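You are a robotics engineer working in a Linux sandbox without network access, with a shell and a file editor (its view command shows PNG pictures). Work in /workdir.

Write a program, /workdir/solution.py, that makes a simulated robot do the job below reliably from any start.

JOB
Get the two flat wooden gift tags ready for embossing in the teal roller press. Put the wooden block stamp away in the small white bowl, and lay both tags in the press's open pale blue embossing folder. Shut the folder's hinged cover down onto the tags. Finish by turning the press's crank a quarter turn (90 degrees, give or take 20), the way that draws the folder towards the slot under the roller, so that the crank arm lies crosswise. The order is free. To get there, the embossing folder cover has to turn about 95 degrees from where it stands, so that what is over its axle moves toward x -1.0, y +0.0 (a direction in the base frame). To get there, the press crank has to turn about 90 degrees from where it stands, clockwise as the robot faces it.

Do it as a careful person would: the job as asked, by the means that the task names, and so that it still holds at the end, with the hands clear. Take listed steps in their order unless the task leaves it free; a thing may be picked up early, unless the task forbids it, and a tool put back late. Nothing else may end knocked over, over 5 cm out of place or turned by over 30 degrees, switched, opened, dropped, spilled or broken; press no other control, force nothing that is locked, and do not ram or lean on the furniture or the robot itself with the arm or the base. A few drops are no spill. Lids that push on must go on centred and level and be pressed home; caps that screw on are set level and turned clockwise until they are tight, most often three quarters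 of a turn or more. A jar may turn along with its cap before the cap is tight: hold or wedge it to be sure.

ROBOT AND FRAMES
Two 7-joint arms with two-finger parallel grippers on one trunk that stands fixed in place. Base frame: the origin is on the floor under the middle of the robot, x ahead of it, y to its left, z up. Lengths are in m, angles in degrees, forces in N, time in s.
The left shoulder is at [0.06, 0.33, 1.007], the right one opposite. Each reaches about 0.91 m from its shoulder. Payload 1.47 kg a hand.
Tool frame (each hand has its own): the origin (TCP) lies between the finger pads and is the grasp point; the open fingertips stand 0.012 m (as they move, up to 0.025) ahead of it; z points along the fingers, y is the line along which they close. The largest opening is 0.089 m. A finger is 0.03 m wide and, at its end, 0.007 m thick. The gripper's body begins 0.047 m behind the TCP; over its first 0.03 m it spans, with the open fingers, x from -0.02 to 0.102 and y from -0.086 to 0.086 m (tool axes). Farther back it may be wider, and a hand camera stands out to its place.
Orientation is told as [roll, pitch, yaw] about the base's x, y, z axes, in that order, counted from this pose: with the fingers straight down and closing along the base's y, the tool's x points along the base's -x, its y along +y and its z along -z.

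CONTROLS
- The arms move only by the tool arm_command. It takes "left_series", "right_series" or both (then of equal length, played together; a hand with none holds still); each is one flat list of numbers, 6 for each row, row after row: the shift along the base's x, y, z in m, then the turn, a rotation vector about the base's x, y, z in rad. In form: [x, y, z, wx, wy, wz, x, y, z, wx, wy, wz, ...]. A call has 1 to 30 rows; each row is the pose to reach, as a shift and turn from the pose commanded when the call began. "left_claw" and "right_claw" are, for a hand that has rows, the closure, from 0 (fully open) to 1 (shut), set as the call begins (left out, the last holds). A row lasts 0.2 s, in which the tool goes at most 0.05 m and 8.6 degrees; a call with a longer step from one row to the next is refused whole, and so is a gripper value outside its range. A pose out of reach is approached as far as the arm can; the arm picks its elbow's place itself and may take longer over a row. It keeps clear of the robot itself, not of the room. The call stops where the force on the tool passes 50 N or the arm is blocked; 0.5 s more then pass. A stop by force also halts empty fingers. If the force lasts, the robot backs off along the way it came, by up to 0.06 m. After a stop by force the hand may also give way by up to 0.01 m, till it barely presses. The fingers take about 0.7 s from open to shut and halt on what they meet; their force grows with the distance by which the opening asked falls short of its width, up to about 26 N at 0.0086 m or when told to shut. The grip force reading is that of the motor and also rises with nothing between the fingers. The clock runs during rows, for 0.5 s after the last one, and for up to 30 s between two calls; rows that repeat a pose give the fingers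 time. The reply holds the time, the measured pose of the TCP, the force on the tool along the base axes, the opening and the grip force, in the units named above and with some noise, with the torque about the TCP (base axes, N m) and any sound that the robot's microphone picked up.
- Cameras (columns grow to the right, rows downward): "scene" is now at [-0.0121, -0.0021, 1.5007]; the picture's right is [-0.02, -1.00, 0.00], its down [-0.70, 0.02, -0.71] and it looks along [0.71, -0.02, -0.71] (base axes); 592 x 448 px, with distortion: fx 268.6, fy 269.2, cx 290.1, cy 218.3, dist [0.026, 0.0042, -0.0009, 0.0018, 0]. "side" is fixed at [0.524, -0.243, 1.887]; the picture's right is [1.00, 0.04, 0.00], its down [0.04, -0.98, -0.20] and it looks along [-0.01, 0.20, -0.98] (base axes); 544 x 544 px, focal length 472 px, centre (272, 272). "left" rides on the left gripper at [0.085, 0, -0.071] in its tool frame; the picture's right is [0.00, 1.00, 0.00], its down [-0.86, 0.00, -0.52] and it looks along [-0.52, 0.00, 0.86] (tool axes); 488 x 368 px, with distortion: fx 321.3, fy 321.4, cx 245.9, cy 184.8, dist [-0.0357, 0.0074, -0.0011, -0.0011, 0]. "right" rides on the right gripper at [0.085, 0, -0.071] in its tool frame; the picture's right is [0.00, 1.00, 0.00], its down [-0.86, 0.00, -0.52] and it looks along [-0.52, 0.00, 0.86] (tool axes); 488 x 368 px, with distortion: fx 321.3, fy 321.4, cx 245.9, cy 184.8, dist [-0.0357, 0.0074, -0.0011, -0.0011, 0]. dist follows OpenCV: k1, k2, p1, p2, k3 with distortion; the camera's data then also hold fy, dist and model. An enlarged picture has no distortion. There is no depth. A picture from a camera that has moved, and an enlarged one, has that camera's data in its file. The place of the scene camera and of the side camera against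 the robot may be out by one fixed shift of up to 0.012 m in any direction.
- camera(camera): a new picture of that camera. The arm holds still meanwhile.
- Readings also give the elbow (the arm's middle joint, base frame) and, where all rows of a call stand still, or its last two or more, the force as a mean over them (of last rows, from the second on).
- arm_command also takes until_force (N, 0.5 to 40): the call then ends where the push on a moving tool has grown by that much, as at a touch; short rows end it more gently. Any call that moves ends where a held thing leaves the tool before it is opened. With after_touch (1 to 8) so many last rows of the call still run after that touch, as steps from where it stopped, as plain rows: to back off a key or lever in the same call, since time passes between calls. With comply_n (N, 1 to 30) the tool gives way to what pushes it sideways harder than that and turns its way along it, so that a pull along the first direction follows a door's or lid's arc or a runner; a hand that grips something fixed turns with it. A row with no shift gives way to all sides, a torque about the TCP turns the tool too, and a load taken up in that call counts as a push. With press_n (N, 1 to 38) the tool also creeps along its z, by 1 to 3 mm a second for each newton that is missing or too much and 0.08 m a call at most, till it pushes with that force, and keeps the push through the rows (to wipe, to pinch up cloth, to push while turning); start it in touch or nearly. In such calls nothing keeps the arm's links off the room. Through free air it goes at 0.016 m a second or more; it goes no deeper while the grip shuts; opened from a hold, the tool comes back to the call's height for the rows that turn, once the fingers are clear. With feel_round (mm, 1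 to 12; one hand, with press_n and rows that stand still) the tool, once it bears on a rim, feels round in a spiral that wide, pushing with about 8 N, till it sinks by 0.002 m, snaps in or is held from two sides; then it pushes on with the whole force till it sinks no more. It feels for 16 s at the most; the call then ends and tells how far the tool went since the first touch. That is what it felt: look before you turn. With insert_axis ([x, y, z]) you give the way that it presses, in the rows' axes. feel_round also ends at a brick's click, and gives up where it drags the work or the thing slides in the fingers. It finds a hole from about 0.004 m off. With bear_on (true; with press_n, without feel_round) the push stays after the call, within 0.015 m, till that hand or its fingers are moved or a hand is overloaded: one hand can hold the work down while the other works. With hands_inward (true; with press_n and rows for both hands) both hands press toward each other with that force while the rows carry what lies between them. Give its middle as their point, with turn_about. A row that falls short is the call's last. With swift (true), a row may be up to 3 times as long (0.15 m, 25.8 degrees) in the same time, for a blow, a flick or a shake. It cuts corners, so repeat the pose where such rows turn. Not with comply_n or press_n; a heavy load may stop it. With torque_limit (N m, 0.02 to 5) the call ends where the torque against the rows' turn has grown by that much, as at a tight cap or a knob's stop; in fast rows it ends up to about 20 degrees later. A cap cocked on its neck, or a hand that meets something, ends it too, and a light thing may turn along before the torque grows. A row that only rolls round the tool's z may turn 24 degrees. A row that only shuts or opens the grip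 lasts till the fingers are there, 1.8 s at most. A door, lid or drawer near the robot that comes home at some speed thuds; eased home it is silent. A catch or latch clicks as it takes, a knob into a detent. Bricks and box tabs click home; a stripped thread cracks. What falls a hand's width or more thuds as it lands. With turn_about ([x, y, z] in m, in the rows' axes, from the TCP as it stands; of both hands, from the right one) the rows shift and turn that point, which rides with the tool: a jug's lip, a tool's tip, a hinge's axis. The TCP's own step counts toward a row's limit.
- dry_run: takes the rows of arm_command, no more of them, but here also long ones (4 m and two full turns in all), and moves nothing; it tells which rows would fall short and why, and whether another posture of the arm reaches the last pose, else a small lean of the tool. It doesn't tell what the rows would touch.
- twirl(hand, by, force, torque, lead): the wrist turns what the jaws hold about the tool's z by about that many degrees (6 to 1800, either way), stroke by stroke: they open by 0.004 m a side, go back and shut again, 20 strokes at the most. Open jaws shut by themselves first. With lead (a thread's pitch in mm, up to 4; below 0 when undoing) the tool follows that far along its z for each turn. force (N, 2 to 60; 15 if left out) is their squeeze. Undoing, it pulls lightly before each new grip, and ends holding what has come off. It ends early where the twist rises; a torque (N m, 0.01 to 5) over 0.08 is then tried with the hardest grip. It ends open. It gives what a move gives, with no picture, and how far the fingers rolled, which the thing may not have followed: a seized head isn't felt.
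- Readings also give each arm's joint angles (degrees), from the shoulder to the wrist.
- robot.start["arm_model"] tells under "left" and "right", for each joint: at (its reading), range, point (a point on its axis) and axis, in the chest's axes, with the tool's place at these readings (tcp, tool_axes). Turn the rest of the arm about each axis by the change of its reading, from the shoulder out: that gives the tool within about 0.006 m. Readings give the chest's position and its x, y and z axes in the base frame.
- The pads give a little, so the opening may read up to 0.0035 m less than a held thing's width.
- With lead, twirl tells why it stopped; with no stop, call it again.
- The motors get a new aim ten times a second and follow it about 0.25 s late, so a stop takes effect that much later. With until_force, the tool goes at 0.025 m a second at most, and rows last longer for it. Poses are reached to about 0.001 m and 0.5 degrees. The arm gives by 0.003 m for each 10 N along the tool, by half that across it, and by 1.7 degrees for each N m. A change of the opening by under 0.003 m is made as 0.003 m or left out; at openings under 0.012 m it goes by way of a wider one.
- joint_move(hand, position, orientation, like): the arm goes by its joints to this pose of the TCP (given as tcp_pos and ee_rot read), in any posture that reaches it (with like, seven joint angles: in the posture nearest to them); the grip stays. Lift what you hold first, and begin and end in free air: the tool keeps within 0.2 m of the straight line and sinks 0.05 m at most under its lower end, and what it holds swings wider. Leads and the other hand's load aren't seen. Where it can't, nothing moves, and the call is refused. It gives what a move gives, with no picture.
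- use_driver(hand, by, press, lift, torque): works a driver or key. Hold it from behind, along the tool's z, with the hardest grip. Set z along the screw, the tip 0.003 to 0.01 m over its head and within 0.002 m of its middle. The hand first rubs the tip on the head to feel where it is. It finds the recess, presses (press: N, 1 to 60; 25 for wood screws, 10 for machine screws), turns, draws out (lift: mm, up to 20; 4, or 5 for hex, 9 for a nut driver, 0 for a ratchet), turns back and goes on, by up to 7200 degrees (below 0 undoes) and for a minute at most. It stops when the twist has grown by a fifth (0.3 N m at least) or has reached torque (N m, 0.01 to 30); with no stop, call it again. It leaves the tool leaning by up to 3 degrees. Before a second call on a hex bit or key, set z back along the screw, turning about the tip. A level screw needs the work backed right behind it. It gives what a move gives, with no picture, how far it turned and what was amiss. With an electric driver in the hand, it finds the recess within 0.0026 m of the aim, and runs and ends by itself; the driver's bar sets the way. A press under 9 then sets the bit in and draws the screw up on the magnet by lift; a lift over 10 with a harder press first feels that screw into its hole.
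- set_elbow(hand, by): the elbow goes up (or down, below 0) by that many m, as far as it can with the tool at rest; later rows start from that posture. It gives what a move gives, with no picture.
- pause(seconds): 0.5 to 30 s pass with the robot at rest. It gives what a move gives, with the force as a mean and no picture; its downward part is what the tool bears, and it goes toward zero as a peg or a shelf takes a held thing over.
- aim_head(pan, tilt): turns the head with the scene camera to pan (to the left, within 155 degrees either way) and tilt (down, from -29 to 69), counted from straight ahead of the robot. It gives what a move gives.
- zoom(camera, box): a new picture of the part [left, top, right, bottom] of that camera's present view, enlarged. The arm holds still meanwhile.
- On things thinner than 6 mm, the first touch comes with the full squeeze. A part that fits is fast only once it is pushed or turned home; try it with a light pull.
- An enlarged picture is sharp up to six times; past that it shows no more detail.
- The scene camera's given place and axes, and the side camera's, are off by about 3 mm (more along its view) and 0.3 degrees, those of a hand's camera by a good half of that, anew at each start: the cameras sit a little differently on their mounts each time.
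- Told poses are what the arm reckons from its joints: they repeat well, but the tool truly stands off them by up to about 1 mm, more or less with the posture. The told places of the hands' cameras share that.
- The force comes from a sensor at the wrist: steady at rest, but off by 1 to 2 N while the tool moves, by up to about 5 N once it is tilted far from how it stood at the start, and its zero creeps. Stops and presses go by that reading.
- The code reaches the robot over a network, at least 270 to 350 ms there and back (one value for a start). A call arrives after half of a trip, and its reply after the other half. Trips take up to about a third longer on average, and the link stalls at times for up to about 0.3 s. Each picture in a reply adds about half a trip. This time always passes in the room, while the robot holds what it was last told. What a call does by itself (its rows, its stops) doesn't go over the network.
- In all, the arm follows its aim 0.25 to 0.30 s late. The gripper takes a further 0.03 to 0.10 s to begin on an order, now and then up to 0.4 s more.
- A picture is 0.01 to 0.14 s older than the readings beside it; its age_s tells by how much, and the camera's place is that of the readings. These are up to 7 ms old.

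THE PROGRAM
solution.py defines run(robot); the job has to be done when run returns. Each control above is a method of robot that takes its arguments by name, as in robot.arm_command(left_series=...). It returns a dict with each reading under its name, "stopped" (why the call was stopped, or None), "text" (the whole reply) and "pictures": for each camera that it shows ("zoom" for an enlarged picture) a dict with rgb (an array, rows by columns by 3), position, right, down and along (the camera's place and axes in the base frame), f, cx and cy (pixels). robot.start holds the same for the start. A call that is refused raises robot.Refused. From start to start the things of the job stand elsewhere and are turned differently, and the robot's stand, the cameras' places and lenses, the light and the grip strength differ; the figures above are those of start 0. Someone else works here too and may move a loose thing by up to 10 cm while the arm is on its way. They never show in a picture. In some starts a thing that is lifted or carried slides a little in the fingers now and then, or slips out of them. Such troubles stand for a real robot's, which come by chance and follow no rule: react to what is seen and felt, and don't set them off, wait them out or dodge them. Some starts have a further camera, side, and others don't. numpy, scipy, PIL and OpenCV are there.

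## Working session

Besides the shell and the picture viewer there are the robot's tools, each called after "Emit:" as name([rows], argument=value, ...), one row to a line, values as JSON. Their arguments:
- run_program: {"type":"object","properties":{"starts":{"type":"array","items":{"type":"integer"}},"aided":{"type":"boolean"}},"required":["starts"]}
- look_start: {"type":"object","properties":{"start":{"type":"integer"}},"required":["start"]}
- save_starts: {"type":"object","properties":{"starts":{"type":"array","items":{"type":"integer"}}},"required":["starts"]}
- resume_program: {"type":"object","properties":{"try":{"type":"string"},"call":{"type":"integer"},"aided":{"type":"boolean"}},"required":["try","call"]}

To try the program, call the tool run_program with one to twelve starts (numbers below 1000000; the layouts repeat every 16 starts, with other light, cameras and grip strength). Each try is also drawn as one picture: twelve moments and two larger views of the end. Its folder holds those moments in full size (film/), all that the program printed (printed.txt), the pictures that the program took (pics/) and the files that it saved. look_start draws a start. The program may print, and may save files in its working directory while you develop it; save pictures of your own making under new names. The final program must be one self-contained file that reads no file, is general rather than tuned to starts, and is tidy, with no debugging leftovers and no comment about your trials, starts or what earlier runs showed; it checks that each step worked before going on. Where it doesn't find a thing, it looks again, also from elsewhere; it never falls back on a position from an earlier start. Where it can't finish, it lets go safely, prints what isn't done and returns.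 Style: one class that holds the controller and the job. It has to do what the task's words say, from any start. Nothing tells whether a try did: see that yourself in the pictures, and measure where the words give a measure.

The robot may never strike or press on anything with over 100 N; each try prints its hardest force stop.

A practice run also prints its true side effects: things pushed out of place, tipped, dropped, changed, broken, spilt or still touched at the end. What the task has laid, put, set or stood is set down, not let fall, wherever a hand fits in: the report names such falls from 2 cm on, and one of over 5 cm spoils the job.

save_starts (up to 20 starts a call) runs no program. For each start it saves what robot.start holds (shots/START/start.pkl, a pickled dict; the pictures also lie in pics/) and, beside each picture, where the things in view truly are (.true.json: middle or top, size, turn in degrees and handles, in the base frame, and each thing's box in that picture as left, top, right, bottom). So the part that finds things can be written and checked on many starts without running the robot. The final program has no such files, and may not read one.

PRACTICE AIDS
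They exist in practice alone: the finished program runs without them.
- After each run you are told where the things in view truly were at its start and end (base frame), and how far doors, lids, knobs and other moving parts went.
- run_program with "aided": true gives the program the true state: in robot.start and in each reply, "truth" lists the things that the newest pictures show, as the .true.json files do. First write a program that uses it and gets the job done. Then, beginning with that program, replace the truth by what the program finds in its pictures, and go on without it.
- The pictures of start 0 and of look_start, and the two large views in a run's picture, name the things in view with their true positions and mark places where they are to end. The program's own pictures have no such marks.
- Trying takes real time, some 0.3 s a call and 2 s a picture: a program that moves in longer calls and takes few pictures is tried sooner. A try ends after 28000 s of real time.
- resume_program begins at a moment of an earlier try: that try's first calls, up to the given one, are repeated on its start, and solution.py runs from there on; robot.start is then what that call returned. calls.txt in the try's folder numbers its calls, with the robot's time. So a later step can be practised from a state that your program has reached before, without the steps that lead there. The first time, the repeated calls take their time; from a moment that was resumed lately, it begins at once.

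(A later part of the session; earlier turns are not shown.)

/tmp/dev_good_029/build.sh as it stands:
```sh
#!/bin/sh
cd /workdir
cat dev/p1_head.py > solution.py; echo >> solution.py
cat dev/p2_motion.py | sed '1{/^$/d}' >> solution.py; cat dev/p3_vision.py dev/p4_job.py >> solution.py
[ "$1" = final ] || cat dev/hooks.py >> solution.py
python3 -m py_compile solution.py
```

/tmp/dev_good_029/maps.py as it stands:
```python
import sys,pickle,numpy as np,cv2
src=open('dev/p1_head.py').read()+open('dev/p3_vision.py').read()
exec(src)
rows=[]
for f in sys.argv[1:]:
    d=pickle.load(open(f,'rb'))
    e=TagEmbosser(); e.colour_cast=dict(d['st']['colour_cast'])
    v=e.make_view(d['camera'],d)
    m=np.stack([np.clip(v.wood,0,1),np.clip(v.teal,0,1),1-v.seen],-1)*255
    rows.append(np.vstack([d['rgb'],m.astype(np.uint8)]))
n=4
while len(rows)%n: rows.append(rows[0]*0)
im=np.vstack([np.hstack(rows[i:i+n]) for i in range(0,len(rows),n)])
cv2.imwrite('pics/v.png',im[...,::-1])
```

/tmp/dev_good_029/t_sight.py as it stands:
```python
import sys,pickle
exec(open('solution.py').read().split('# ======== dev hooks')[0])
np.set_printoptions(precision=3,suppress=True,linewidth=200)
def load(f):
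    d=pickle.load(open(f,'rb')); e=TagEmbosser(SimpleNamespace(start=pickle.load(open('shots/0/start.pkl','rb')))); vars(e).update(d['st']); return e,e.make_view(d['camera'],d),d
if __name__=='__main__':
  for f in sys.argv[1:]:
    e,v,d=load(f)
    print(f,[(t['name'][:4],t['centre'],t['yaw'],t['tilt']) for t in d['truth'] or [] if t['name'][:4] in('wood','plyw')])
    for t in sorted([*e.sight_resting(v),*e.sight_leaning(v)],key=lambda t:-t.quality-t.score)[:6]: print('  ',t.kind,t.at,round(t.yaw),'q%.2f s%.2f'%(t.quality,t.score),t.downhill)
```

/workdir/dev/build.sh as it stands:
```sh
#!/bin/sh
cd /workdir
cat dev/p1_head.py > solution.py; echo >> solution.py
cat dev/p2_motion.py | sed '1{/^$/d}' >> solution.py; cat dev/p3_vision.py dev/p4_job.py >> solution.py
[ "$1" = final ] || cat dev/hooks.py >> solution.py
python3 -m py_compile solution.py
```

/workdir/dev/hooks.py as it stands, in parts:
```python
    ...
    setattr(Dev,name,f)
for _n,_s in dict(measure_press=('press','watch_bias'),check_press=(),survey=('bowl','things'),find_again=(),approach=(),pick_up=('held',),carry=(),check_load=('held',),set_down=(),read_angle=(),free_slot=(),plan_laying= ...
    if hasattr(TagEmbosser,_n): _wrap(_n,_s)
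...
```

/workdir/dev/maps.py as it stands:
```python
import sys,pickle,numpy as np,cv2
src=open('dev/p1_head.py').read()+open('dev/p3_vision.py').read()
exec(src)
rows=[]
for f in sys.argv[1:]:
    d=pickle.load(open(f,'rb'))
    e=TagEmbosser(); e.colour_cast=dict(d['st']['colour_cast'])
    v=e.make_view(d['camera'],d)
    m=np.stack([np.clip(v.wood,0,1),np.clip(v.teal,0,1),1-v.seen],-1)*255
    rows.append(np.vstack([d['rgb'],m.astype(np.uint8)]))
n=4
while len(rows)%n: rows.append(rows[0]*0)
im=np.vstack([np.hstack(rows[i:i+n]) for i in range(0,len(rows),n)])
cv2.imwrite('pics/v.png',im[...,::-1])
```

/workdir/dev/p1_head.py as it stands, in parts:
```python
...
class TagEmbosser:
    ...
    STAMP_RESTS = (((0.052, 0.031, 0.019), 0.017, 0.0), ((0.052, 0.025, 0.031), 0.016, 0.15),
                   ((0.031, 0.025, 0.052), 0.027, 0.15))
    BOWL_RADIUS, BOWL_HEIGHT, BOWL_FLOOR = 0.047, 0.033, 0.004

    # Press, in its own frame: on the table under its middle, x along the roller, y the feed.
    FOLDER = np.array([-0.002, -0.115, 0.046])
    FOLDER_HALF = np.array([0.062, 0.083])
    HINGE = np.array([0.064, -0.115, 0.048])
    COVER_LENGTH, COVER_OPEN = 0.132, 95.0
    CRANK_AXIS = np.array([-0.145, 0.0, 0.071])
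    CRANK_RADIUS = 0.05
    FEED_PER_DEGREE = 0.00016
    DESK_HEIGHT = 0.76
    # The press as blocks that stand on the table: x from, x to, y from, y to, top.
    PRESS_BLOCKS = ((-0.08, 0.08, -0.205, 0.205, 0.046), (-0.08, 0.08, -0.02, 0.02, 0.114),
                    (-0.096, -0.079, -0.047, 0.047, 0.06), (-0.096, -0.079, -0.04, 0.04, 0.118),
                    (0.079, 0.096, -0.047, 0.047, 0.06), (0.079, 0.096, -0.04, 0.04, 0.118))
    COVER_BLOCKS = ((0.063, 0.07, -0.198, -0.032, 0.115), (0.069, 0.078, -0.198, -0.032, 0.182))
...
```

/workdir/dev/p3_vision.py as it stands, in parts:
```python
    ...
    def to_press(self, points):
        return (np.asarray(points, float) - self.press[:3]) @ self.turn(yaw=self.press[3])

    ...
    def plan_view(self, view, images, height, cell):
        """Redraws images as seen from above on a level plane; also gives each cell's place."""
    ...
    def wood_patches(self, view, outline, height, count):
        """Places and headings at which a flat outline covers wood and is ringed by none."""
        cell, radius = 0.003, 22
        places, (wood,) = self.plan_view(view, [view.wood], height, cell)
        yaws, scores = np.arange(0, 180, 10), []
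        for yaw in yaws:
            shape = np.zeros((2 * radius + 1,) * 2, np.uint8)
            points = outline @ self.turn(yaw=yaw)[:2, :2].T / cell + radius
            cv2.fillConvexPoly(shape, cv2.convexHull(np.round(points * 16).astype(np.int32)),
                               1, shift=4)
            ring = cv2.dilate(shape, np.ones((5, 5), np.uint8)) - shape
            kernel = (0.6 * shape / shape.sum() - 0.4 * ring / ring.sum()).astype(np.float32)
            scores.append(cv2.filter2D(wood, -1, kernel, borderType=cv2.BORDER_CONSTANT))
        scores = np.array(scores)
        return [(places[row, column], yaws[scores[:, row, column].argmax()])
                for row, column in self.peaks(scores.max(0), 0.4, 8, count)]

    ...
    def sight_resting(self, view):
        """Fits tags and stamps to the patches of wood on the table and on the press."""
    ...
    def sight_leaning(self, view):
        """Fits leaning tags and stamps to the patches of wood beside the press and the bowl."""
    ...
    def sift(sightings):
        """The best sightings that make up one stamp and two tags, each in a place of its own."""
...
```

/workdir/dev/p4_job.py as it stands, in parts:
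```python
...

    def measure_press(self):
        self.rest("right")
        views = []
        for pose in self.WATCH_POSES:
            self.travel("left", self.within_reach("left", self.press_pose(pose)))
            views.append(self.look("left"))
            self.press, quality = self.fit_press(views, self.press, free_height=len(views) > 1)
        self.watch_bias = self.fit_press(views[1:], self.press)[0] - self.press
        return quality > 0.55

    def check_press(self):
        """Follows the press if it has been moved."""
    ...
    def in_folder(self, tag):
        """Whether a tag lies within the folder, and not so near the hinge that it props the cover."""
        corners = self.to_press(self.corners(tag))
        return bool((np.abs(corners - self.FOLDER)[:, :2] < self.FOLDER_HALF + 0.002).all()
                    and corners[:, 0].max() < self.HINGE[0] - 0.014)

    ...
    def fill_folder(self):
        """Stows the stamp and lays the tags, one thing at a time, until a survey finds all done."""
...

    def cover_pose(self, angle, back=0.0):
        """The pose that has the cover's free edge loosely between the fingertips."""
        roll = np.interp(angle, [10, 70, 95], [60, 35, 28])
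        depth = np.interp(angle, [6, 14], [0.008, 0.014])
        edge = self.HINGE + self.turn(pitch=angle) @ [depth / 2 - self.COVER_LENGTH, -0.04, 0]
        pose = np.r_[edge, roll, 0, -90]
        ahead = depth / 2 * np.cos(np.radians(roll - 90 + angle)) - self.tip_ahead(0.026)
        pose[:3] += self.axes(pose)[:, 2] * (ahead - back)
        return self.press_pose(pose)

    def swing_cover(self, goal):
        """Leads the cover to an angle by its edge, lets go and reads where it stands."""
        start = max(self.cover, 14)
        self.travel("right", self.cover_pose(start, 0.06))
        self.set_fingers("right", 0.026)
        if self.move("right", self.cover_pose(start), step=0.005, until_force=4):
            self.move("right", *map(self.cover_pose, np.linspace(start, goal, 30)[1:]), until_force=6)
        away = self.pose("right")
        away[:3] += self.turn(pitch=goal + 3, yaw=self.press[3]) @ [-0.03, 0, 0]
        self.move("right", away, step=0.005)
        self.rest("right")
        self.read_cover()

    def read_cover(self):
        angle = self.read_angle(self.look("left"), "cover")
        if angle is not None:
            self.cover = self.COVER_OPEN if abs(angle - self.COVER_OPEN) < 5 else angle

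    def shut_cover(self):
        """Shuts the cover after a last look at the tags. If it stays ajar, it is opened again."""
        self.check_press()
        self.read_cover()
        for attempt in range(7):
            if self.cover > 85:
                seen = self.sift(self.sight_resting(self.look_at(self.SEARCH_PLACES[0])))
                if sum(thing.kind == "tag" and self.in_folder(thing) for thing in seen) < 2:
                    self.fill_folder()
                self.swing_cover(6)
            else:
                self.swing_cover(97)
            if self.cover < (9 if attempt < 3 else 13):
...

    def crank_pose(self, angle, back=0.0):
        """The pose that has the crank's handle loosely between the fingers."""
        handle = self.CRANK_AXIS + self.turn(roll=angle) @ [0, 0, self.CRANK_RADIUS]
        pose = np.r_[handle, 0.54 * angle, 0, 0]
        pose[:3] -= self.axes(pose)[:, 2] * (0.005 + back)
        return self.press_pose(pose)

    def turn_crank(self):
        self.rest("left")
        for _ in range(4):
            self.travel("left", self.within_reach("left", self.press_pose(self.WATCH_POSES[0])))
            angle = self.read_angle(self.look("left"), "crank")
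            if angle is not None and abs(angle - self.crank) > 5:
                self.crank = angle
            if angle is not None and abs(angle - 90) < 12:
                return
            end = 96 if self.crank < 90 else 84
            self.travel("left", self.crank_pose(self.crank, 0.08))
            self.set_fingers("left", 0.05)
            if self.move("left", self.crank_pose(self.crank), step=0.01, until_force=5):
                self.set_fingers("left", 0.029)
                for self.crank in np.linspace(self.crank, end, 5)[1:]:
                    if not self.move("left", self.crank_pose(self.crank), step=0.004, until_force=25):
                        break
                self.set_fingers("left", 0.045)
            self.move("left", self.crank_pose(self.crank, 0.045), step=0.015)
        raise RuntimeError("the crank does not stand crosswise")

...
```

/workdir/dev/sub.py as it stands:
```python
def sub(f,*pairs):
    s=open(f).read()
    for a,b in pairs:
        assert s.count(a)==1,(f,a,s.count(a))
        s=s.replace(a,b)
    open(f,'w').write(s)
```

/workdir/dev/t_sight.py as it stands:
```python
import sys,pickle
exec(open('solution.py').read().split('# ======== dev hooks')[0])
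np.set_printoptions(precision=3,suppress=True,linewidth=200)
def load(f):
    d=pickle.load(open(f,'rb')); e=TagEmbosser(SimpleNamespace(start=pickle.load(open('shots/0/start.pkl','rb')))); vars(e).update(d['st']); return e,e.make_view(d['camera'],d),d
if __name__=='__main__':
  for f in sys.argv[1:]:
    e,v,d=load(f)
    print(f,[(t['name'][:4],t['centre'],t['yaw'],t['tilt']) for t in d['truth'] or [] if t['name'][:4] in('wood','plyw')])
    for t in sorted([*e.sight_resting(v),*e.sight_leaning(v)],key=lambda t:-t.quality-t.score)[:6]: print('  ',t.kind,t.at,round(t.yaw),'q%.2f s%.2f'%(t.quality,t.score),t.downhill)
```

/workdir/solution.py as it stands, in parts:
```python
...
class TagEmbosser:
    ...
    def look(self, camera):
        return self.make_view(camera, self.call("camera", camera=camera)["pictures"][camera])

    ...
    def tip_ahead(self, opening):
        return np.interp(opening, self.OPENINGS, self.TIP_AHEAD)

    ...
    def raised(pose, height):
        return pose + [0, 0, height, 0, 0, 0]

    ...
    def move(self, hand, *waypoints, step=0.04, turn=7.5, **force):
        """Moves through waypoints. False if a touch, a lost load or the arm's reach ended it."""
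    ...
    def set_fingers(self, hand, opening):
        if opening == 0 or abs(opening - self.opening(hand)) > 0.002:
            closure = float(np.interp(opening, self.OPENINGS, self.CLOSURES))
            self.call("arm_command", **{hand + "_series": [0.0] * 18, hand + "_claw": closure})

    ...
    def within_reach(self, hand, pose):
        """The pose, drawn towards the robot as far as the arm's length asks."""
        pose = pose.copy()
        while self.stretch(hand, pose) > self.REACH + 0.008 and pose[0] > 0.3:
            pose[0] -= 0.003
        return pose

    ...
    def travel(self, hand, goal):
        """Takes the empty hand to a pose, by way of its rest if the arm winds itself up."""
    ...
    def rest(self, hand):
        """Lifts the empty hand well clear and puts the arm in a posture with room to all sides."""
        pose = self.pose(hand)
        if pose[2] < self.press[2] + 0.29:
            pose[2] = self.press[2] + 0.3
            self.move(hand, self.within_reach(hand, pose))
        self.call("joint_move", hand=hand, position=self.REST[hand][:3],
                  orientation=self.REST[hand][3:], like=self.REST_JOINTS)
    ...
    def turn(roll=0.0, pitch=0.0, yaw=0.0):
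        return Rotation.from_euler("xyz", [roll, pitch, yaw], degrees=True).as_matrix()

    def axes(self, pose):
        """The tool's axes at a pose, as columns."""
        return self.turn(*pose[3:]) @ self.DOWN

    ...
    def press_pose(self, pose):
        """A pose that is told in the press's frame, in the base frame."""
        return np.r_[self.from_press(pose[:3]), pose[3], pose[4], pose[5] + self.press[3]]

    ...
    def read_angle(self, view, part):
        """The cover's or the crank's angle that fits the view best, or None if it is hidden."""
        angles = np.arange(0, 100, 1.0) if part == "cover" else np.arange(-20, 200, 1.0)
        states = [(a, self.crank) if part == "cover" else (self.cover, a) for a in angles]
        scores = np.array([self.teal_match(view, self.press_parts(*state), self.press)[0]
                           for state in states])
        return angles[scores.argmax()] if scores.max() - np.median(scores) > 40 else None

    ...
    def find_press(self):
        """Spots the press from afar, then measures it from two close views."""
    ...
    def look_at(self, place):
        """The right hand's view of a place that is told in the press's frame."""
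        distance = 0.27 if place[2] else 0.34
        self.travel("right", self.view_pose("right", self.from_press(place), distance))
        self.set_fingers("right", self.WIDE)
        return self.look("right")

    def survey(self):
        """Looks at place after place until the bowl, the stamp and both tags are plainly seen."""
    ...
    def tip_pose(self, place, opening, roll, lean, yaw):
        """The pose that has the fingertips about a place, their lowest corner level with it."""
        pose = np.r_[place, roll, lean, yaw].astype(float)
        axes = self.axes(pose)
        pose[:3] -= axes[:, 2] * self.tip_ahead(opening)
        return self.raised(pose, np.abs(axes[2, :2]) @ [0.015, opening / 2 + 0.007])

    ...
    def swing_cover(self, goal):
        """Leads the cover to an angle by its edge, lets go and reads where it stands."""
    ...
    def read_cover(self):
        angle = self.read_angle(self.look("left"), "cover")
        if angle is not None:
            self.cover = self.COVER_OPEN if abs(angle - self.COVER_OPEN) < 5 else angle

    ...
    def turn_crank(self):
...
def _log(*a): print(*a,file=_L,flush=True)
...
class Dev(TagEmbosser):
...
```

```bash
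cd /workdir; dev/build.sh; cat >> solution.py <<'F'
def run(robot):
    d=Dev(robot)
    try:
        d.press=np.array([0.6588, 0.0971, 0.76, 0.084]); d.cover=4.
        base=d.press.copy()
        def pose(angle,depth,op,back=0):
            roll = np.interp(angle, [10, 70, 95], [60, 35, 28])
            edge = d.HINGE + d.turn(pitch=angle) @ [depth / 2 - d.COVER_LENGTH, -0.04, 0]
            p = np.r_[edge, roll, 0, -90]
            ahead = depth / 2 * np.cos(np.radians(roll - 90 + angle)) - d.tip_ahead(op)
            p[:3] += d.axes(p)[:, 2] * (ahead - back)
            return d.press_pose(p)
        d.look_at(d.SEARCH_PLACES[0])
        for dx in (0,-.002,.002):
            d.press=base+[dx,0,0,0]
            p=pose(7.5,.013,.026)
            out=p+[-.03,0,0,0,0,0]
            d.travel('right',d.raised(out,.03)); d.set_fingers('right',.026); d.move('right',out,step=.005,until_force=4)
            ok=d.move('right',p,step=.003,until_force=4)
            _log('IN',ok)
            d.move('right',*map(d.cover_pose,np.linspace(14,97,28)),until_force=6)
            away = d.pose("right"); away[:3] += d.turn(pitch=100) @ [-0.03, 0, 0]
            d.move("right", away, step=0.005); d.rest('right'); d.read_cover()
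            d.press=base
            if d.cover>20: d.swing_cover(6)
        d.turn_crank()
        for k in (0,1):
            d.travel('left',d.within_reach('left',d.press_pose(d.WATCH_POSES[k]))); d.read_angle(d.look('left'),'crank')
        for P in ((-0.25,-0.02,0.25,0,-10,5),(-0.2,-0.1,0.25,30,0,0)):
            d.travel('left',d.within_reach('left',d.press_pose(P))); d.read_angle(d.look('left'),'crank')
    except Exception: _log(_tb.format_exc()); print(_tb.format_exc()[-100:])
F
```

```text
(no output)
```

Emit:
resume_program(try="029_start119", call=115, aided=true)

```text
start 119: the program ran to its end; ended at 409 s after 68 calls; force stops 0; side effects: none; picture: runs/030_start119/film.png
truly, at the start (base frame, m): wood block stamp middle [0.648, -0.015, 0.819], turned -90.0 degrees; bead dish middle [0.606, -0.356, 0.776], turned 151.0 degrees; plywood gift tag middle [0.717, -0.185, 0.761], turned -4.0 degrees; embossing folder top [0.658, -0.015, 0.806], turned -90.0 degrees; plywood gift tag middle [0.559, -0.176, 0.761], turned 88.0 degrees; embossing folder cover middle [0.73, -0.015, 0.876], turned to 95.0 degrees (shut 0.0, open 99.0); press crank middle [0.534, 0.1, 0.863], turned to 0.0 degrees (shut 0.0, open 360.0)
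truly, at the end (base frame, m): wood block stamp middle [0.603, -0.36, 0.779], turned -89.0 degrees; bead dish middle [0.606, -0.356, 0.776], turned 151.0 degrees; plywood gift tag middle [0.65, -0.056, 0.807], turned -180.0 degrees; embossing folder top [0.658, 0.0, 0.806], turned -90.0 degrees; plywood gift tag middle [0.652, 0.019, 0.807], turned 180.0 degrees; embossing folder cover middle [0.657, 0.0, 0.813], turned to 3.4 degrees (shut 0.0, open 99.0); press crank middle [0.534, 0.068, 0.829], turned to 93.1 degrees (shut 0.0, open 360.0); press roller middle [0.66, 0.1, 0.831], turned to 42.6 degrees (shut 0.0, open 360.0); press bed middle [0.66, 0.0, 0.8], slid to 0.0149 (shut 0.0, open 0.23); embossing press middle [0.66, 0.1, 0.819], turned -90.0 degrees
truly, parts that move: embossing folder cover turns from 0 (shut) to 99 (open) degrees: 95 at the start, 3.4 to 95.2 on the way, 3.4 at the end; press crank turns from 0 (shut) to 360 (open) degrees: 0 at the start, 0 to 93.1 on the way, 93.1 at the end; press roller turns from 0 (shut) to 360 (open) degrees: 0 at the start, 0 to 42.6 on the way, 42.6 at the end; press bed slides from 0 (shut) to 230 (open) mm: 0 at the start, 0 to 14.9 on the way, 14.9 at the end; punch plunger slides from 0 (shut) to 16 (open) mm: -0 at the start, -0 to -0 on the way, -0 at the end; punch lever turns from -9 (shut) to 2 (open) degrees: -9 at the start, -9 to -9 on the way, -9 at the end
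```

```bash
cd /workdir; sed 's/bead\[[^]]*\] y[^ ]* t0//; s/wood\[[^]]*\] y[^ ]* t0//' runs/030*/log.txt | cut -c1-190 | grep -v ' l n'
```

```text
    #1 234.4 r n11 [0.6292, -0.027, 0.9834] [0.0, 0.3, -18.3] F [-0.1, 0.2, 0.3] op 0.0256 J [38, 38, -18, 61, 11, 81, -139] 
    #2 236.7 r n3 [0.6292, -0.0275, 0.9832] [0.0, 0.3, -18.3] F [-0.1, 0.2, 0.1] op 0.0888 J [38, 38, -18, 61, 11, 81, -139] 
  #3 pic 1 right wood[0.603, -0.36, 0.779] y-89.0 t3  plyw[0.65, -0.07, 0.807] y-180.0 t0 plyw[0.652, 0.004, 0.807] y180.0 t0 cover=3.4 crank=0.2
    #4 242.2 r n20 [0.552, -0.0578, 0.8643] [59.8, -0.4, -89.8] F [1.2, -1.4, 2.3] op 0.0888 J [81, 36, -33, 132, 57, -35, -92] 
    #5 244.3 r n3 [0.552, -0.0579, 0.8644] [59.8, -0.4, -89.8] F [1.2, -1.3, 2.2] op 0.0264 J [81, 36, -33, 132, 57, -35, -92] 
    #6 246.6 r n7 [0.5518, -0.0576, 0.8341] [59.8, 0.1, -89.9] F [1.0, -1.2, 2.2] op 0.0264 J [77, 41, -29, 132, 53, -38, -85] 
    #7 249.8 r n10 [0.5796, -0.0575, 0.8344] [60.0, 0.1, -90.1] F [0.1, -1.1, 2.0] op 0.0268 J [74, 43, -30, 128, 51, -36, -85] STOP
IN False
    #8 257.3 r n22 [0.6879, -0.0586, 0.9456] [33.0, -0.1, -90.1] F [0.3, -0.5, 0.9] op 0.0264 J [79, 49, -68, 96, 49, 36, -91] 
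    #9 259.9 r n6 [0.7286, -0.0578, 0.9496] [27.8, 0.3, -89.9] F [0.4, -0.4, 0.8] op 0.0264 J [66, 52, -63, 80, 46, 47, -88] 
    #10 262.1 r n6 [0.7342, -0.0573, 0.979] [27.8, 0.3, -89.9] F [1.0, -0.4, 0.9] op 0.0264 J [64, 52, -65, 75, 46, 52, -88] 
    #11 263.6 r n3 [0.7343, -0.0576, 1.0601] [27.8, 0.3, -90.0] F [0.6, -0.6, 0.5] op 0.0264 J [60, 48, -65, 64, 40, 62, -84] 
    #12 266.0 r n0 [0.5595, -0.3603, 1.1002] [-0.1, -0.1, -45.0] F [0.0, 0.3, 0.1] op 0.0264 J [28, 5, -34, 89, 3, 86, -140] 
rest [right] -> None cpu0.0
  #13 pic 2 left wood[0.603, -0.36, 0.779] y-89.0 t3  plyw[0.65, -0.07, 0.807] y-180.0 t0 plyw[0.652, 0.004, 0.807] y180.0 t0 cover=93.6 crank=0.2
read_angle [view, cover] -> 93.0000 cpu0.0
    #14 270.1 r n12 [0.6962, -0.057, 1.0026] [28.2, 0.0, -89.7] F [0.4, -0.6, 1.0] op 0.0264 J [50, 28, -30, 87, 2, 41, -66] 
    #15 273.4 r n12 [0.7256, -0.0581, 0.9491] [28.2, 0.0, -90.1] F [0.6, -0.6, 1.1] op 0.0264 J [45, 36, -27, 84, 5, 37, -67] 
    #16 280.7 r n22 [0.5974, -0.0584, 0.8774] [52.4, -0.1, -89.9] F [0.8, -1.1, 1.8] op 0.0264 J [93, 43, -65, 132, -7, -13, -33] 
    #17 283.6 r n7 [0.5767, -0.0583, 0.8325] [59.9, 0.0, -89.9] F [1.1, -1.1, 2.2] op 0.0264 J [98, 60, -64, 136, 3, -25, -26] 
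    #18 285.9 r n7 [0.5472, -0.0575, 0.837] [59.9, 0.0, -89.9] F [1.2, -1.1, 2.5] op 0.0264 J [104, 59, -66, 141, 5, -24, -25] 
    #19 288.1 r n6 [0.5469, -0.0578, 1.0606] [60.0, 0.2, -89.8] F [1.0, -0.9, 2.2] op 0.0264 J [134, 37, -105, 137, -3, 2, -44] 
    #20 291.4 r n0 [0.5598, -0.36, 1.1002] [0.2, -0.2, -45.0] F [0.0, 0.2, 0.1] op 0.0264 J [29, 5, -35, 89, 3, 85, -140] 
rest [right] -> None cpu0.0
  #21 pic 3 left wood[0.603, -0.36, 0.779] y-89.0 t3  plyw[0.65, -0.07, 0.807] y-180.0 t0 plyw[0.652, 0.004, 0.807] y180.0 t0 cover=3.4 crank=0.2
read_angle [view, cover] -> 4.0000 cpu0.0
    #22 296.6 r n16 [0.5494, -0.0575, 0.8642] [59.6, 0.2, -89.8] F [1.0, -1.1, 2.1] op 0.0264 J [16, 14, 20, 131, -119, 39, 51] 
    #23 298.9 r n7 [0.5504, -0.0586, 0.8336] [60.1, 0.1, -89.9] F [1.1, -1.1, 2.1] op 0.0264 J [17, 19, 20, 131, -123, 43, 56] 
    #24 301.8 r n10 [0.5791, -0.0576, 0.8341] [60.1, -0.4, -89.9] F [0.6, -1.0, 2.2] op 0.0264 J [16, 23, 19, 125, -124, 41, 53] 
IN True
    #25 304.0 r n22 [0.5835, -0.0575, 0.8549] [55.9, 0.3, -89.8] F [-1.6, -1.0, 1.9] op 0.0268 J [14, 20, 18, 124, -117, 34, 46] STOP
    #26 306.3 r n6 [0.5913, -0.0583, 0.8853] [56.0, 0.3, -89.9] F [1.1, -1.1, 1.8] op 0.0264 J [14, 16, 18, 123, -112, 31, 40] 
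    #27 308.4 r n5 [0.5907, -0.0586, 1.0593] [55.9, 0.3, -89.8] F [1.1, -1.1, 2.0] op 0.0264 J [12, -1, 18, 121, -72, 25, 0] 
    #28 312.2 r n0 [0.5596, -0.3598, 1.0999] [-0.1, 0.0, -45.0] F [-0.1, 0.2, 0.2] op 0.0264 J [26, 5, -32, 89, 3, 86, -140] 
rest [right] -> None cpu0.0
  #29 pic 4 left wood[0.603, -0.36, 0.779] y-89.0 t3  plyw[0.65, -0.07, 0.807] y-180.0 t0 plyw[0.652, 0.004, 0.807] y180.0 t0 cover=3.4 crank=0.1
read_angle [view, cover] -> 5.0000 cpu0.0
    #30 317.6 r n17 [0.5537, -0.0585, 0.8644] [60.0, 0.2, -90.0] F [1.1, -1.4, 2.0] op 0.0264 J [20, 15, 16, 130, -119, 39, 52] 
    #31 319.8 r n7 [0.5543, -0.0573, 0.8344] [60.0, 0.1, -90.1] F [1.1, -1.2, 2.1] op 0.0264 J [21, 19, 16, 130, -123, 42, 56] 
    #32 322.9 r n10 [0.5791, -0.0583, 0.8334] [59.9, -0.4, -89.6] F [-0.3, -0.9, 2.0] op 0.0268 J [20, 22, 15, 125, -124, 40, 54] STOP
IN False
    #33 330.5 r n22 [0.69, -0.0583, 0.9469] [32.9, 0.1, -89.9] F [0.6, -0.7, 1.0] op 0.0264 J [4, 27, 25, 96, -45, 34, -33] 
    #34 333.1 r n6 [0.7312, -0.0569, 0.9494] [27.7, 0.0, -89.9] F [0.4, -0.5, 0.7] op 0.0264 J [5, 37, 27, 79, -39, 45, -43] 
    #35 335.2 r n6 [0.7365, -0.0575, 0.9789] [27.8, 0.0, -89.9] F [0.5, -0.6, 1.1] op 0.0264 J [5, 37, 27, 75, -37, 49, -46] 
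    #36 336.8 r n3 [0.7367, -0.0573, 1.0597] [27.8, 0.0, -89.9] F [0.3, -0.5, 1.1] op 0.0264 J [7, 36, 29, 64, -33, 60, -51] 
    #37 339.7 r n0 [0.56, -0.3603, 1.1002] [0.1, -0.1, -44.9] F [-0.4, 0.2, 0.1] op 0.0264 J [25, 5, -30, 89, 2, 85, -140] 
rest [right] -> None cpu0.0
  #38 pic 5 left wood[0.603, -0.36, 0.779] y-89.0 t3  plyw[0.65, -0.07, 0.807] y-180.0 t0 plyw[0.652, 0.004, 0.807] y180.0 t0 cover=94.9 crank=0.1
read_angle [view, cover] -> 93.0000 cpu0.0
    #39 343.8 r n12 [0.6963, -0.0572, 1.0032] [28.1, 0.2, -89.8] F [0.4, -0.5, 0.9] op 0.0264 J [50, 28, -31, 87, 3, 42, -66] 
    #40 347.3 r n13 [0.7251, -0.058, 0.9486] [28.0, 0.1, -89.8] F [0.2, -0.6, 0.9] op 0.0264 J [45, 36, -27, 84, 6, 37, -68] 
    #41 354.5 r n22 [0.5972, -0.0572, 0.8773] [52.3, -0.1, -90.4] F [0.5, -1.1, 1.5] op 0.0264 J [93, 43, -66, 131, -10, -13, -29] 
    #42 357.4 r n7 [0.5764, -0.0596, 0.8324] [60.1, 0.0, -89.8] F [0.9, -1.3, 2.2] op 0.0264 J [98, 61, -65, 136, 0, -25, -22] 
    #43 359.7 r n7 [0.5472, -0.059, 0.8376] [60.1, 0.1, -89.8] F [1.0, -1.3, 2.0] op 0.0264 J [105, 60, -67, 141, 2, -25, -22] 
    #44 361.8 r n6 [0.5473, -0.0589, 1.0592] [60.0, 0.0, -89.7] F [0.9, -1.0, 2.1] op 0.0264 J [134, 36, -106, 137, -7, 2, -41] 
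    #45 365.3 r n0 [0.5599, -0.3604, 1.101] [-0.1, 0.1, -45.0] F [0.0, 0.1, -0.1] op 0.0264 J [31, 6, -37, 88, 3, 86, -141] 
rest [right] -> None cpu0.0
  #46 pic 6 left wood[0.603, -0.36, 0.779] y-89.0 t3  plyw[0.65, -0.07, 0.807] y-180.0 t0 plyw[0.652, 0.004, 0.807] y180.0 t0 cover=3.4 crank=0.2
read_angle [view, cover] -> 4.0000 cpu0.0
rest [left] -> None cpu0.0
  #49 pic 7 left wood[0.603, -0.36, 0.779] y-89.0 t3  plyw[0.65, -0.07, 0.807] y-180.0 t0 plyw[0.652, 0.004, 0.807] y180.0 t0 cover=3.4 crank=0.2
read_angle [view, crank] -> -1.0000 cpu0.1
  #61 pic 8 left wood[0.603, -0.36, 0.779] y-89.0 t3  plyw[0.65, -0.056, 0.807] y-180.0 t0 plyw[0.652, 0.019, 0.807] y180.0 t0 cover=3.4 crank=93.1
read_angle [view, crank] -> 91.0000 cpu0.1
  #62 pic 9 left wood[0.603, -0.36, 0.779] y-89.0 t3  plyw[0.65, -0.056, 0.807] y-180.0 t0 plyw[0.652, 0.019, 0.807] y180.0 t0 cover=3.4 crank=93.1
read_angle [view, crank] -> 90.0000 cpu0.1
  #64 pic 10 left wood[0.603, -0.36, 0.779] y-89.0 t3  plyw[0.65, -0.056, 0.807] y-180.0 t0 plyw[0.652, 0.019, 0.807] y180.0 t0 cover=3.4 crank=93.1
read_angle [view, crank] -> 94.0000 cpu0.1
  #66 pic 11 left wood[0.603, -0.36, 0.779] y-89.0 t3  plyw[0.65, -0.056, 0.807] y-180.0 t0 plyw[0.652, 0.019, 0.807] y180.0 t0 cover=3.4 crank=93.1
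read_angle [view, crank] -> 96.0000 cpu0.1
  #68 pic 12 left wood[0.603, -0.36, 0.779] y-89.0 t3  plyw[0.65, -0.056, 0.807] y-180.0 t0 plyw[0.652, 0.019, 0.807] y180.0 t0 cover=3.4 crank=93.1
read_angle [view, crank] -> 96.0000 cpu0.1
```

```bash
cd /workdir; python3 dev/maps.py runs/030*/v01.pkl runs/030*/v06.pkl runs/030*/v09.pkl runs/030*/v10.pkl
```

```text
(no output)
```

View /workdir/pics/v.png

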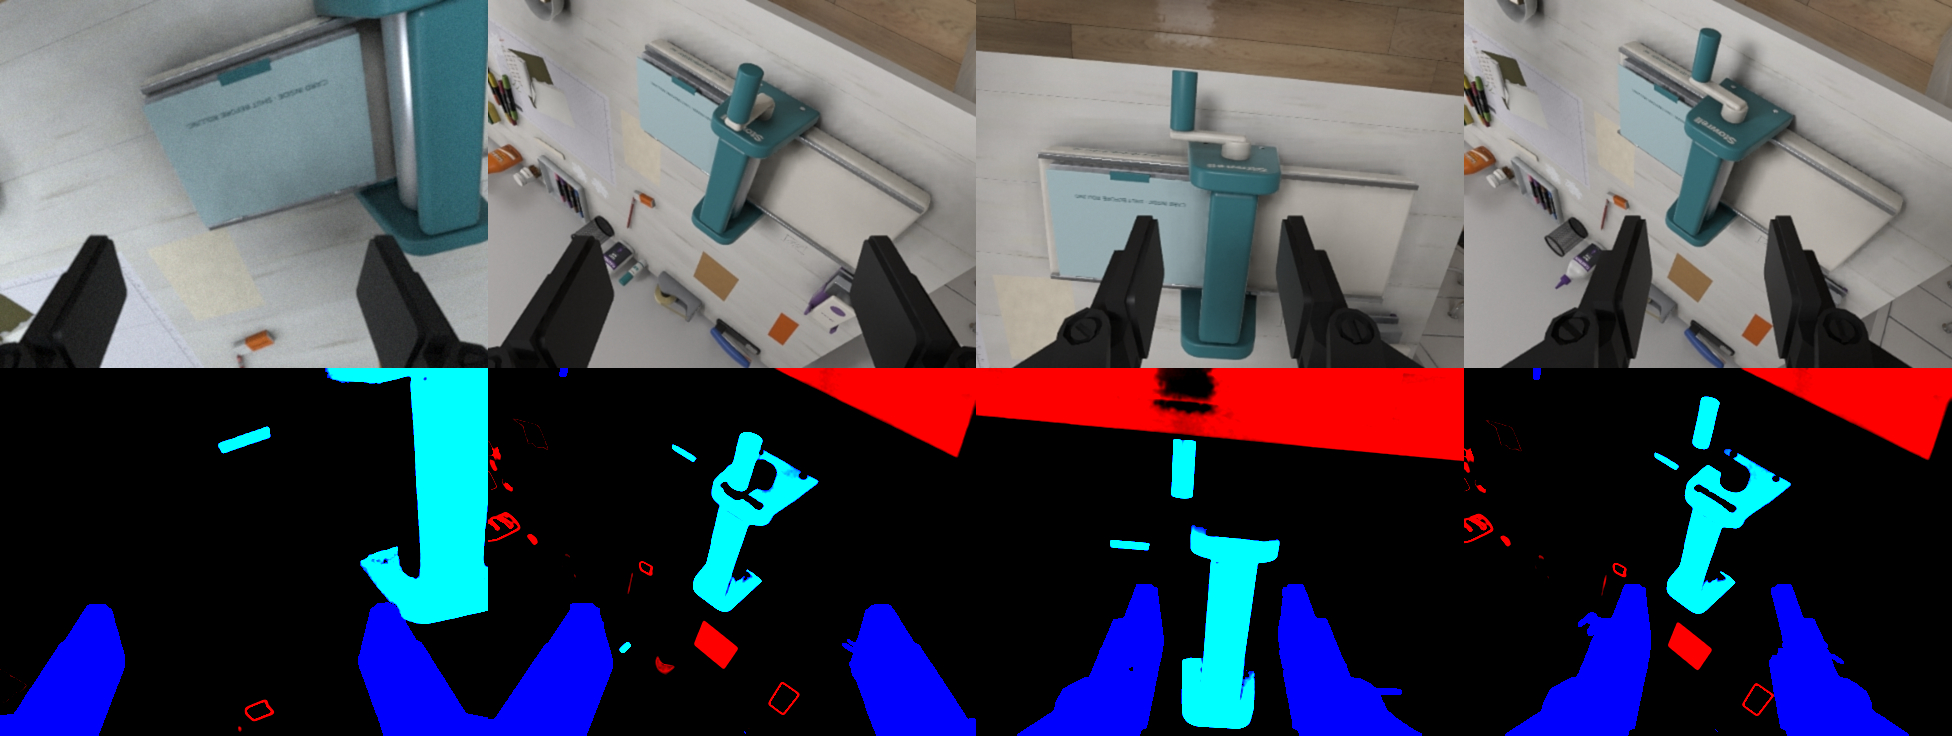

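```bash
cd /workdir; python3 - <<'E'
import sys; sys.path.insert(0,'dev')
from sub import sub
s=open('dev/p4_job.py').read()
a=s.index('    def cover_pose(');b=s.index('    def crank_pose(')
s=s[:a]+'''    def cover_pose(self, angle, back=0.0):
        """The pose that has the cover's free edge loosely between the fingertips."""
        roll = np.interp(angle, [10, 70, 95], [60, 35, 28])
        depth = np.interp(angle, [6, 14], [0.008, 0.014])
        edge = self.HINGE + self.turn(pitch=angle) @ [depth / 2 - self.COVER_LENGTH, -0.04, 0]
        pose = np.r_[edge + self.turn(pitch=min(angle, 62)) @ [-back, 0, 0], roll, 0, -90]
        ahead = depth / 2 * np.cos(np.radians(roll - 90 + angle)) - self.tip_ahead(self.COVER_GAP)
        pose[:3] += self.axes(pose)[:, 2] * ahead
        return self.press_pose(pose)

    def swing_cover(self, goal):
        """Leads the cover to an angle by its edge, lets go and reads where it stands."""
        start = max(self.cover, 7.8)
        back = -0.005 if goal > start else 0.0
        arc = [self.cover_pose(angle, back) for angle in np.linspace(start, goal, 30)]
        self.set_fingers("right", self.COVER_GAP)
        self.travel("right", self.cover_pose(start, 0.06))
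        if self.move("right", arc[0], step=0.005, until_force=4) or start < 9:
            self.move("right", *arc[1:], until_force=6)
        away = self.pose("right")
        away[:3] += self.turn(pitch=goal + 3, yaw=self.press[3]) @ [-0.03, 0, 0]
        self.move("right", away, step=0.005)
        self.rest("right")
        self.read_cover()

    def read_cover(self):
        angle = self.read_angle(self.look("left"), "cover")
        if angle is not None:
            self.cover = self.COVER_OPEN if abs(angle - self.COVER_OPEN) < 5 else angle

    def tag_shows(self):
        """Whether more than a square centimetre of wood lies beside the folder."""
        view, cell = self.look_at(self.SEARCH_PLACES[0]), 0.002
        places, (wood,) = self.plan_view(view, [view.wood], self.press[2] + self.FOLDER[2], cell)
        offset = (self.to_press(places) - self.FOLDER)[..., :2]
        near = ((offset > [-0.12, -0.17]) & (offset < [0.08, 0.115])).all(2)
        outside = (np.abs(offset) > self.FOLDER_HALF + 0.005).any(2)
        return (wood[near & outside] > 0.3).sum() * cell ** 2 > 1e-4

    def shut_cover(self):
        """Shuts the cover after a last look at the tags; opens it again if it gapes or one shows."""
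        self.check_press()
        self.read_cover()
        for attempt in range(9):
            if self.cover < 85:
                self.swing_cover(97)
                continue
            seen = self.sift(self.sight_resting(self.look_at(self.SEARCH_PLACES[0])))
            if sum(thing.kind == "tag" and self.in_folder(thing) for thing in seen) < 2:
                self.fill_folder()
            self.swing_cover(6)
            if self.cover < (9 if attempt < 3 else 13) and not self.tag_shows():
                return
        raise RuntimeError("the cover does not stay shut over both tags")

'''+s[b:]
open('dev/p4_job.py','w').write(s)
sub('dev/p4_job.py',
('''            self.travel("left", self.within_reach("left", self.press_pose(self.WATCH_POSES[0])))
            angle =''','''            self.watch(self.WATCH_POSES[0 if self.crank < 45 else 1])
            angle ='''),
('''            self.travel("left", self.within_reach("left", self.press_pose(pose)))
            views.append(self.look("left"))
''','''            views.append(self.watch(pose))
'''),
('''            self.watch(self.WATCH_POSES[0 if self.crank < 45 else 1])
            angle = self.read_angle(self.look("left"), "crank")
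''','''            view = self.watch(self.WATCH_POSES[0 if self.crank < 45 else 1])
            angle = self.read_angle(view, "crank")
'''),
('''    def measure_press(self):
''','''    def watch(self, pose):
        """The left hand's view from a pose that is told in the press's frame."""
        self.travel("left", self.within_reach("left", self.press_pose(pose)))
        return self.look("left")

    def measure_press(self):
'''))
sub('dev/p1_head.py',('''    COVER_LENGTH, COVER_OPEN = 0.132, 95.0
''','''    COVER_LENGTH, COVER_OPEN, COVER_GAP = 0.132, 95.0, 0.026
'''))
sub('dev/hooks.py',("read_angle=(),","read_angle=(),tag_shows=(),"))
E
dev/build.sh
cat > dev/t_shows.py <<'E'
import sys,glob,re
exec(open('dev/t_sight.py').read().split("if __name__")[0])
for r in sorted(glob.glob('runs/0[12][179]_start*')):
    L=open(r+'/log.txt').read()
    if 'fill_folder [] ->' not in L: continue
    m=re.search(r'pic (\d+) right',L.split('fill_folder [] ->')[1])
    if not m: continue
    e,view,d=load(r+'/v%02d.pkl'%int(m[1])); cell=.002
    places,(wood,)=e.plan_view(view,[view.wood],e.press[2]+e.FOLDER[2],cell)
    offset=(e.to_press(places)-e.FOLDER)[...,:2]
    near=((offset>[-.12,-.17])&(offset<[.08,.115])).all(2)
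    outside=(np.abs(offset)>e.FOLDER_HALF+.005).any(2)
    print(r,(wood[near&outside]>.3).sum()*4,'mm2 max %.2f'%wood[near&outside].max(),end=' | ')
E
python3 dev/t_shows.py; grep -h '^survey' runs/0[12]*/log.txt | grep -o '<[a-z]* \[ *0\.[789][0-9]* *[ -]0\.[0-9]*' | awk '{gsub(/\[/,""); if ($2>0.75) print}' | sort | uniq -c | head
```

```text
runs/021_start109 0 mm2 max 0.00 | runs/021_start111 0 mm2 max -0.00 | runs/021_start112 0 mm2 max -0.00 | runs/021_start113 0 mm2 max 0.00 | runs/021_start114 0 mm2 max -0.00 | runs/021_start115 0 mm2 max -0.00 | runs/021_start116 0 mm2 max 0.00 | runs/029_start117 0 mm2 max -0.00 | runs/029_start118 0 mm2 max -0.00 | runs/029_start119 0 mm2 max 0.00 | runs/029_start120 0 mm2 max -0.00 | runs/029_start121 0 mm2 max -0.00 | runs/029_start122 0 mm2 max -0.00 | runs/029_start123 0 mm2 max 0.00 | runs/029_start124 0 mm2 max -0.00 | runs/029_start125 0 mm2 max -0.00 | runs/029_start126 0 mm2 max 0.00 |       1 <stamp 0.9799 0.1273
      1 <tag  0.7523 -0.2217
      1 <tag  0.7525 -0.2213
      1 <tag  0.7525 -0.2214
      1 <tag  0.7525 -0.2215
      1 <tag  0.7525 -0.2216
      1 <tag  0.7525 -0.2217
      1 <tag  0.7526 -0.2214
      1 <tag  0.7527 -0.2214
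      1 <tag  0.7527 -0.2215
```

```bash
cd /workdir; nproc; cat > dev/t_false.py <<'E'
import sys,glob,re,os
os.environ['OMP_NUM_THREADS']='1'
exec(open('dev/t_sight.py').read().split("if __name__")[0])
cv2.setNumThreads(1)
from multiprocessing import Pool
def one(f):
    e,v,d=load(f)
    if d['camera']!='right' or e.press is None or d['pose'][2]<.95: return []
    out=[]
    for t in [*e.sight_resting(v),*e.sight_leaning(v)]:
        p=e.to_press(t.at)
        if t.quality>.5 and (p[0]>.13 or p[0]<-.17 or p[1]>-.03 or p[1]<-.68): out.append((f,t.kind,p.round(2),round(t.quality,2),round(t.score,2)))
    return out
fs=sorted(f for r in sys.argv[1:] for f in glob.glob(r+'/v*.pkl'))
with Pool(os.cpu_count()) as P:
    for o in P.imap(one,fs,4):
        for x in o[:2]: print(*x)
E
timeout 560 python3 dev/t_false.py runs/029* runs/026* runs/021_start11[0245] runs/017_start104 runs/018* | head -60; grep -l '<stamp \[ *0.9799' runs/*/log.txt
```

```text
2
runs/021_start112/v04.pkl stamp [ 0.38 -0.03  0.02] 0.63 0.15
runs/021_start112/v06.pkl stamp [-0.18 -0.75  0.02] 0.51 0.09
runs/021_start112/v11.pkl stamp [ 0.37 -0.03  0.02] 0.51 0.31
runs/021_start112/v17.pkl stamp [ 0.36 -0.03  0.02] 0.52 0.29
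runs/021_start112/v27.pkl stamp [-0.18 -0.75  0.02] 0.51 0.26
runs/021_start112/v39.pkl stamp [ 0.37 -0.03  0.02] 0.53 0.32
runs/021_start112/v44.pkl stamp [ 0.36 -0.03  0.02] 0.51 0.29
runs/021_start112/v46.pkl stamp [-0.18 -0.74  0.02] 0.51 0.25
runs/021_start112/v46.pkl stamp [-0.18 -0.74  0.02] 0.51 0.09
runs/021_start112/v51.pkl stamp [ 0.38 -0.03  0.02] 0.56 0.13
runs/021_start112/v56.pkl stamp [ 0.36 -0.03  0.02] 0.51 0.28
runs/026_start110/v16.pkl stamp [-0.19 -0.01  0.03] 0.51 0.2
runs/029_start120/v27.pkl stamp [-0.18 -0.78  0.02] 0.51 0.25
runs/029_start121/v27.pkl stamp [-0.18 -0.74  0.02] 0.51 0.1
runs/029_start122/v27.pkl stamp [-0.18 -0.79  0.02] 0.51 0.23
runs/029_start122/v27.pkl stamp [-0.18 -0.79  0.02] 0.51 0.07
runs/029_start124/v04.pkl stamp [ 0.37 -0.03  0.02] 0.59 0.32
runs/029_start124/v10.pkl stamp [ 0.37 -0.03  0.02] 0.51 0.34
runs/029_start124/v12.pkl stamp [-0.18 -0.75  0.02] 0.51 0.25
runs/029_start124/v12.pkl stamp [-0.18 -0.75  0.02] 0.51 0.09
runs/029_start124/v19.pkl stamp [-0.18 -0.75  0.02] 0.51 0.25
runs/029_start124/v19.pkl stamp [-0.18 -0.75  0.02] 0.51 0.09
runs/029_start125/v12.pkl stamp [-0.18 -0.75  0.02] 0.51 0.24
runs/029_start125/v12.pkl stamp [-0.18 -0.75  0.02] 0.52 0.08
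runs/029_start125/v19.pkl stamp [-0.18 -0.75  0.02] 0.52 0.24
runs/029_start125/v19.pkl stamp [-0.18 -0.75  0.02] 0.52 0.08
runs/029_start125/v26.pkl stamp [-0.18 -0.75  0.02] 0.51 0.24
runs/029_start125/v26.pkl stamp [-0.18 -0.75  0.02] 0.51 0.07
runs/015_start15/log.txt
```

```bash
cd /workdir; python3 - <<'E'
import sys; sys.path.insert(0,'dev')
from sub import sub
sub('dev/p3_vision.py',
('''        scores = np.array(scores)
''','''        in_reach = np.linalg.norm((places - self.shoulder["right"])[..., :2], axis=2) < 0.86
        scores = np.array(scores) * in_reach
'''))
E
dev/build.sh; cat >> solution.py <<'F'
def run(robot):
    d=Dev(robot)
    try:
        d.find_press(); d.survey()
        t=min([t for t in d.things if t.kind=='tag'],key=lambda t:t.at[1])
        s=d.tip_pose(t.at+[0,0,.0015],0,0,0,-30)
        d.travel('right',d.raised(s,.08)); d.set_fingers('right',0); d.travel('right',d.raised(s,.02))
        d.move('right',d.raised(s,-.025),step=.003,until_force=3)
        d.move('right',d.pose('right')+[0,-.016,0,0,0,0],step=.003,press_n=3); d.move('right',d.raised(s,.05),step=.01)
        d.look_at(d.SEARCH_PLACES[0])
        d.swing_cover(6); d.tag_shows()
        _log('=== staged'); d.shut_cover(); d.turn_crank()
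    except Exception: _log(_tb.format_exc()); print(_tb.format_exc()[-100:])
F
```

```text
(no output)
```

Emit:
resume_program(try="029_start119", call=102, aided=true)

```text
start 119: the program ran to its end; ended at 447 s after 117 calls; force stops 0; side effects: none; picture: runs/031_start119/film.png
truly, at the start (base frame, m): wood block stamp middle [0.648, -0.015, 0.819], turned -90.0 degrees; bead dish middle [0.606, -0.356, 0.776], turned 151.0 degrees; plywood gift tag middle [0.717, -0.185, 0.761], turned -4.0 degrees; embossing folder top [0.658, -0.015, 0.806], turned -90.0 degrees; plywood gift tag middle [0.559, -0.176, 0.761], turned 88.0 degrees; embossing folder cover middle [0.73, -0.015, 0.876], turned to 95.0 degrees (shut 0.0, open 99.0); press crank middle [0.534, 0.1, 0.863], turned to 0.0 degrees (shut 0.0, open 360.0)
truly, at the end (base frame, m): wood block stamp middle [0.603, -0.36, 0.779], turned -89.0 degrees; bead dish middle [0.606, -0.356, 0.776], turned 151.0 degrees; plywood gift tag middle [0.652, -0.068, 0.807], turned -180.0 degrees; embossing folder top [0.658, -0.013, 0.806], turned -90.0 degrees; plywood gift tag middle [0.652, 0.006, 0.807], turned 180.0 degrees; embossing folder cover middle [0.657, -0.013, 0.813], turned to 3.6 degrees (shut 0.0, open 99.0); press crank middle [0.534, 0.092, 0.862], turned to 14.0 degrees (shut 0.0, open 360.0); press roller middle [0.66, 0.1, 0.831], turned to 6.4 degrees (shut 0.0, open 360.0); press bed middle [0.66, -0.013, 0.8], slid to 0.0022 (shut 0.0, open 0.23); embossing press middle [0.66, 0.1, 0.819], turned -90.0 degrees; cream card middle [0.84, -0.145, 0.76], its own corners [[0.768, -0.2, 0.76], [0.916, -0.195, 0.76], [0.912, -0.09, 0.76], [0.764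, -0.095, 0.76]], 100% lying open; punch lever middle [0.841, 0.32, 0.808], turned to -9.0 degrees (shut -9.0, open 2.0); eraser middle [0.985, -0.13, 0.766], turned -75.0 degrees; circle punch middle [0.841, 0.32, 0.784], turned -90.0 degrees
truly, parts that move: embossing folder cover turns from 0 (shut) to 99 (open) degrees: 95 at the start, 3.6 to 95.4 on the way, 3.6 at the end; press crank turns from 0 (shut) to 360 (open) degrees: 0 at the start, 0 to 14 on the way, 14 at the end; press roller turns from 0 (shut) to 360 (open) degrees: 0 at the start, 0 to 6.4 on the way, 6.4 at the end; press bed slides from 0 (shut) to 230 (open) mm: 0 at the start, 0 to 2.2 on the way, 2.2 at the end; punch plunger slides from 0 (shut) to 16 (open) mm: -0 at the start, -0 to -0 on the way, -0 at the end; punch lever turns from -9 (shut) to 2 (open) degrees: -9 at the start, -9 to -9 on the way, -9 at the end
RuntimeError("the crank does not stand crosswise")
RuntimeError: the crank does not stand crosswise
```

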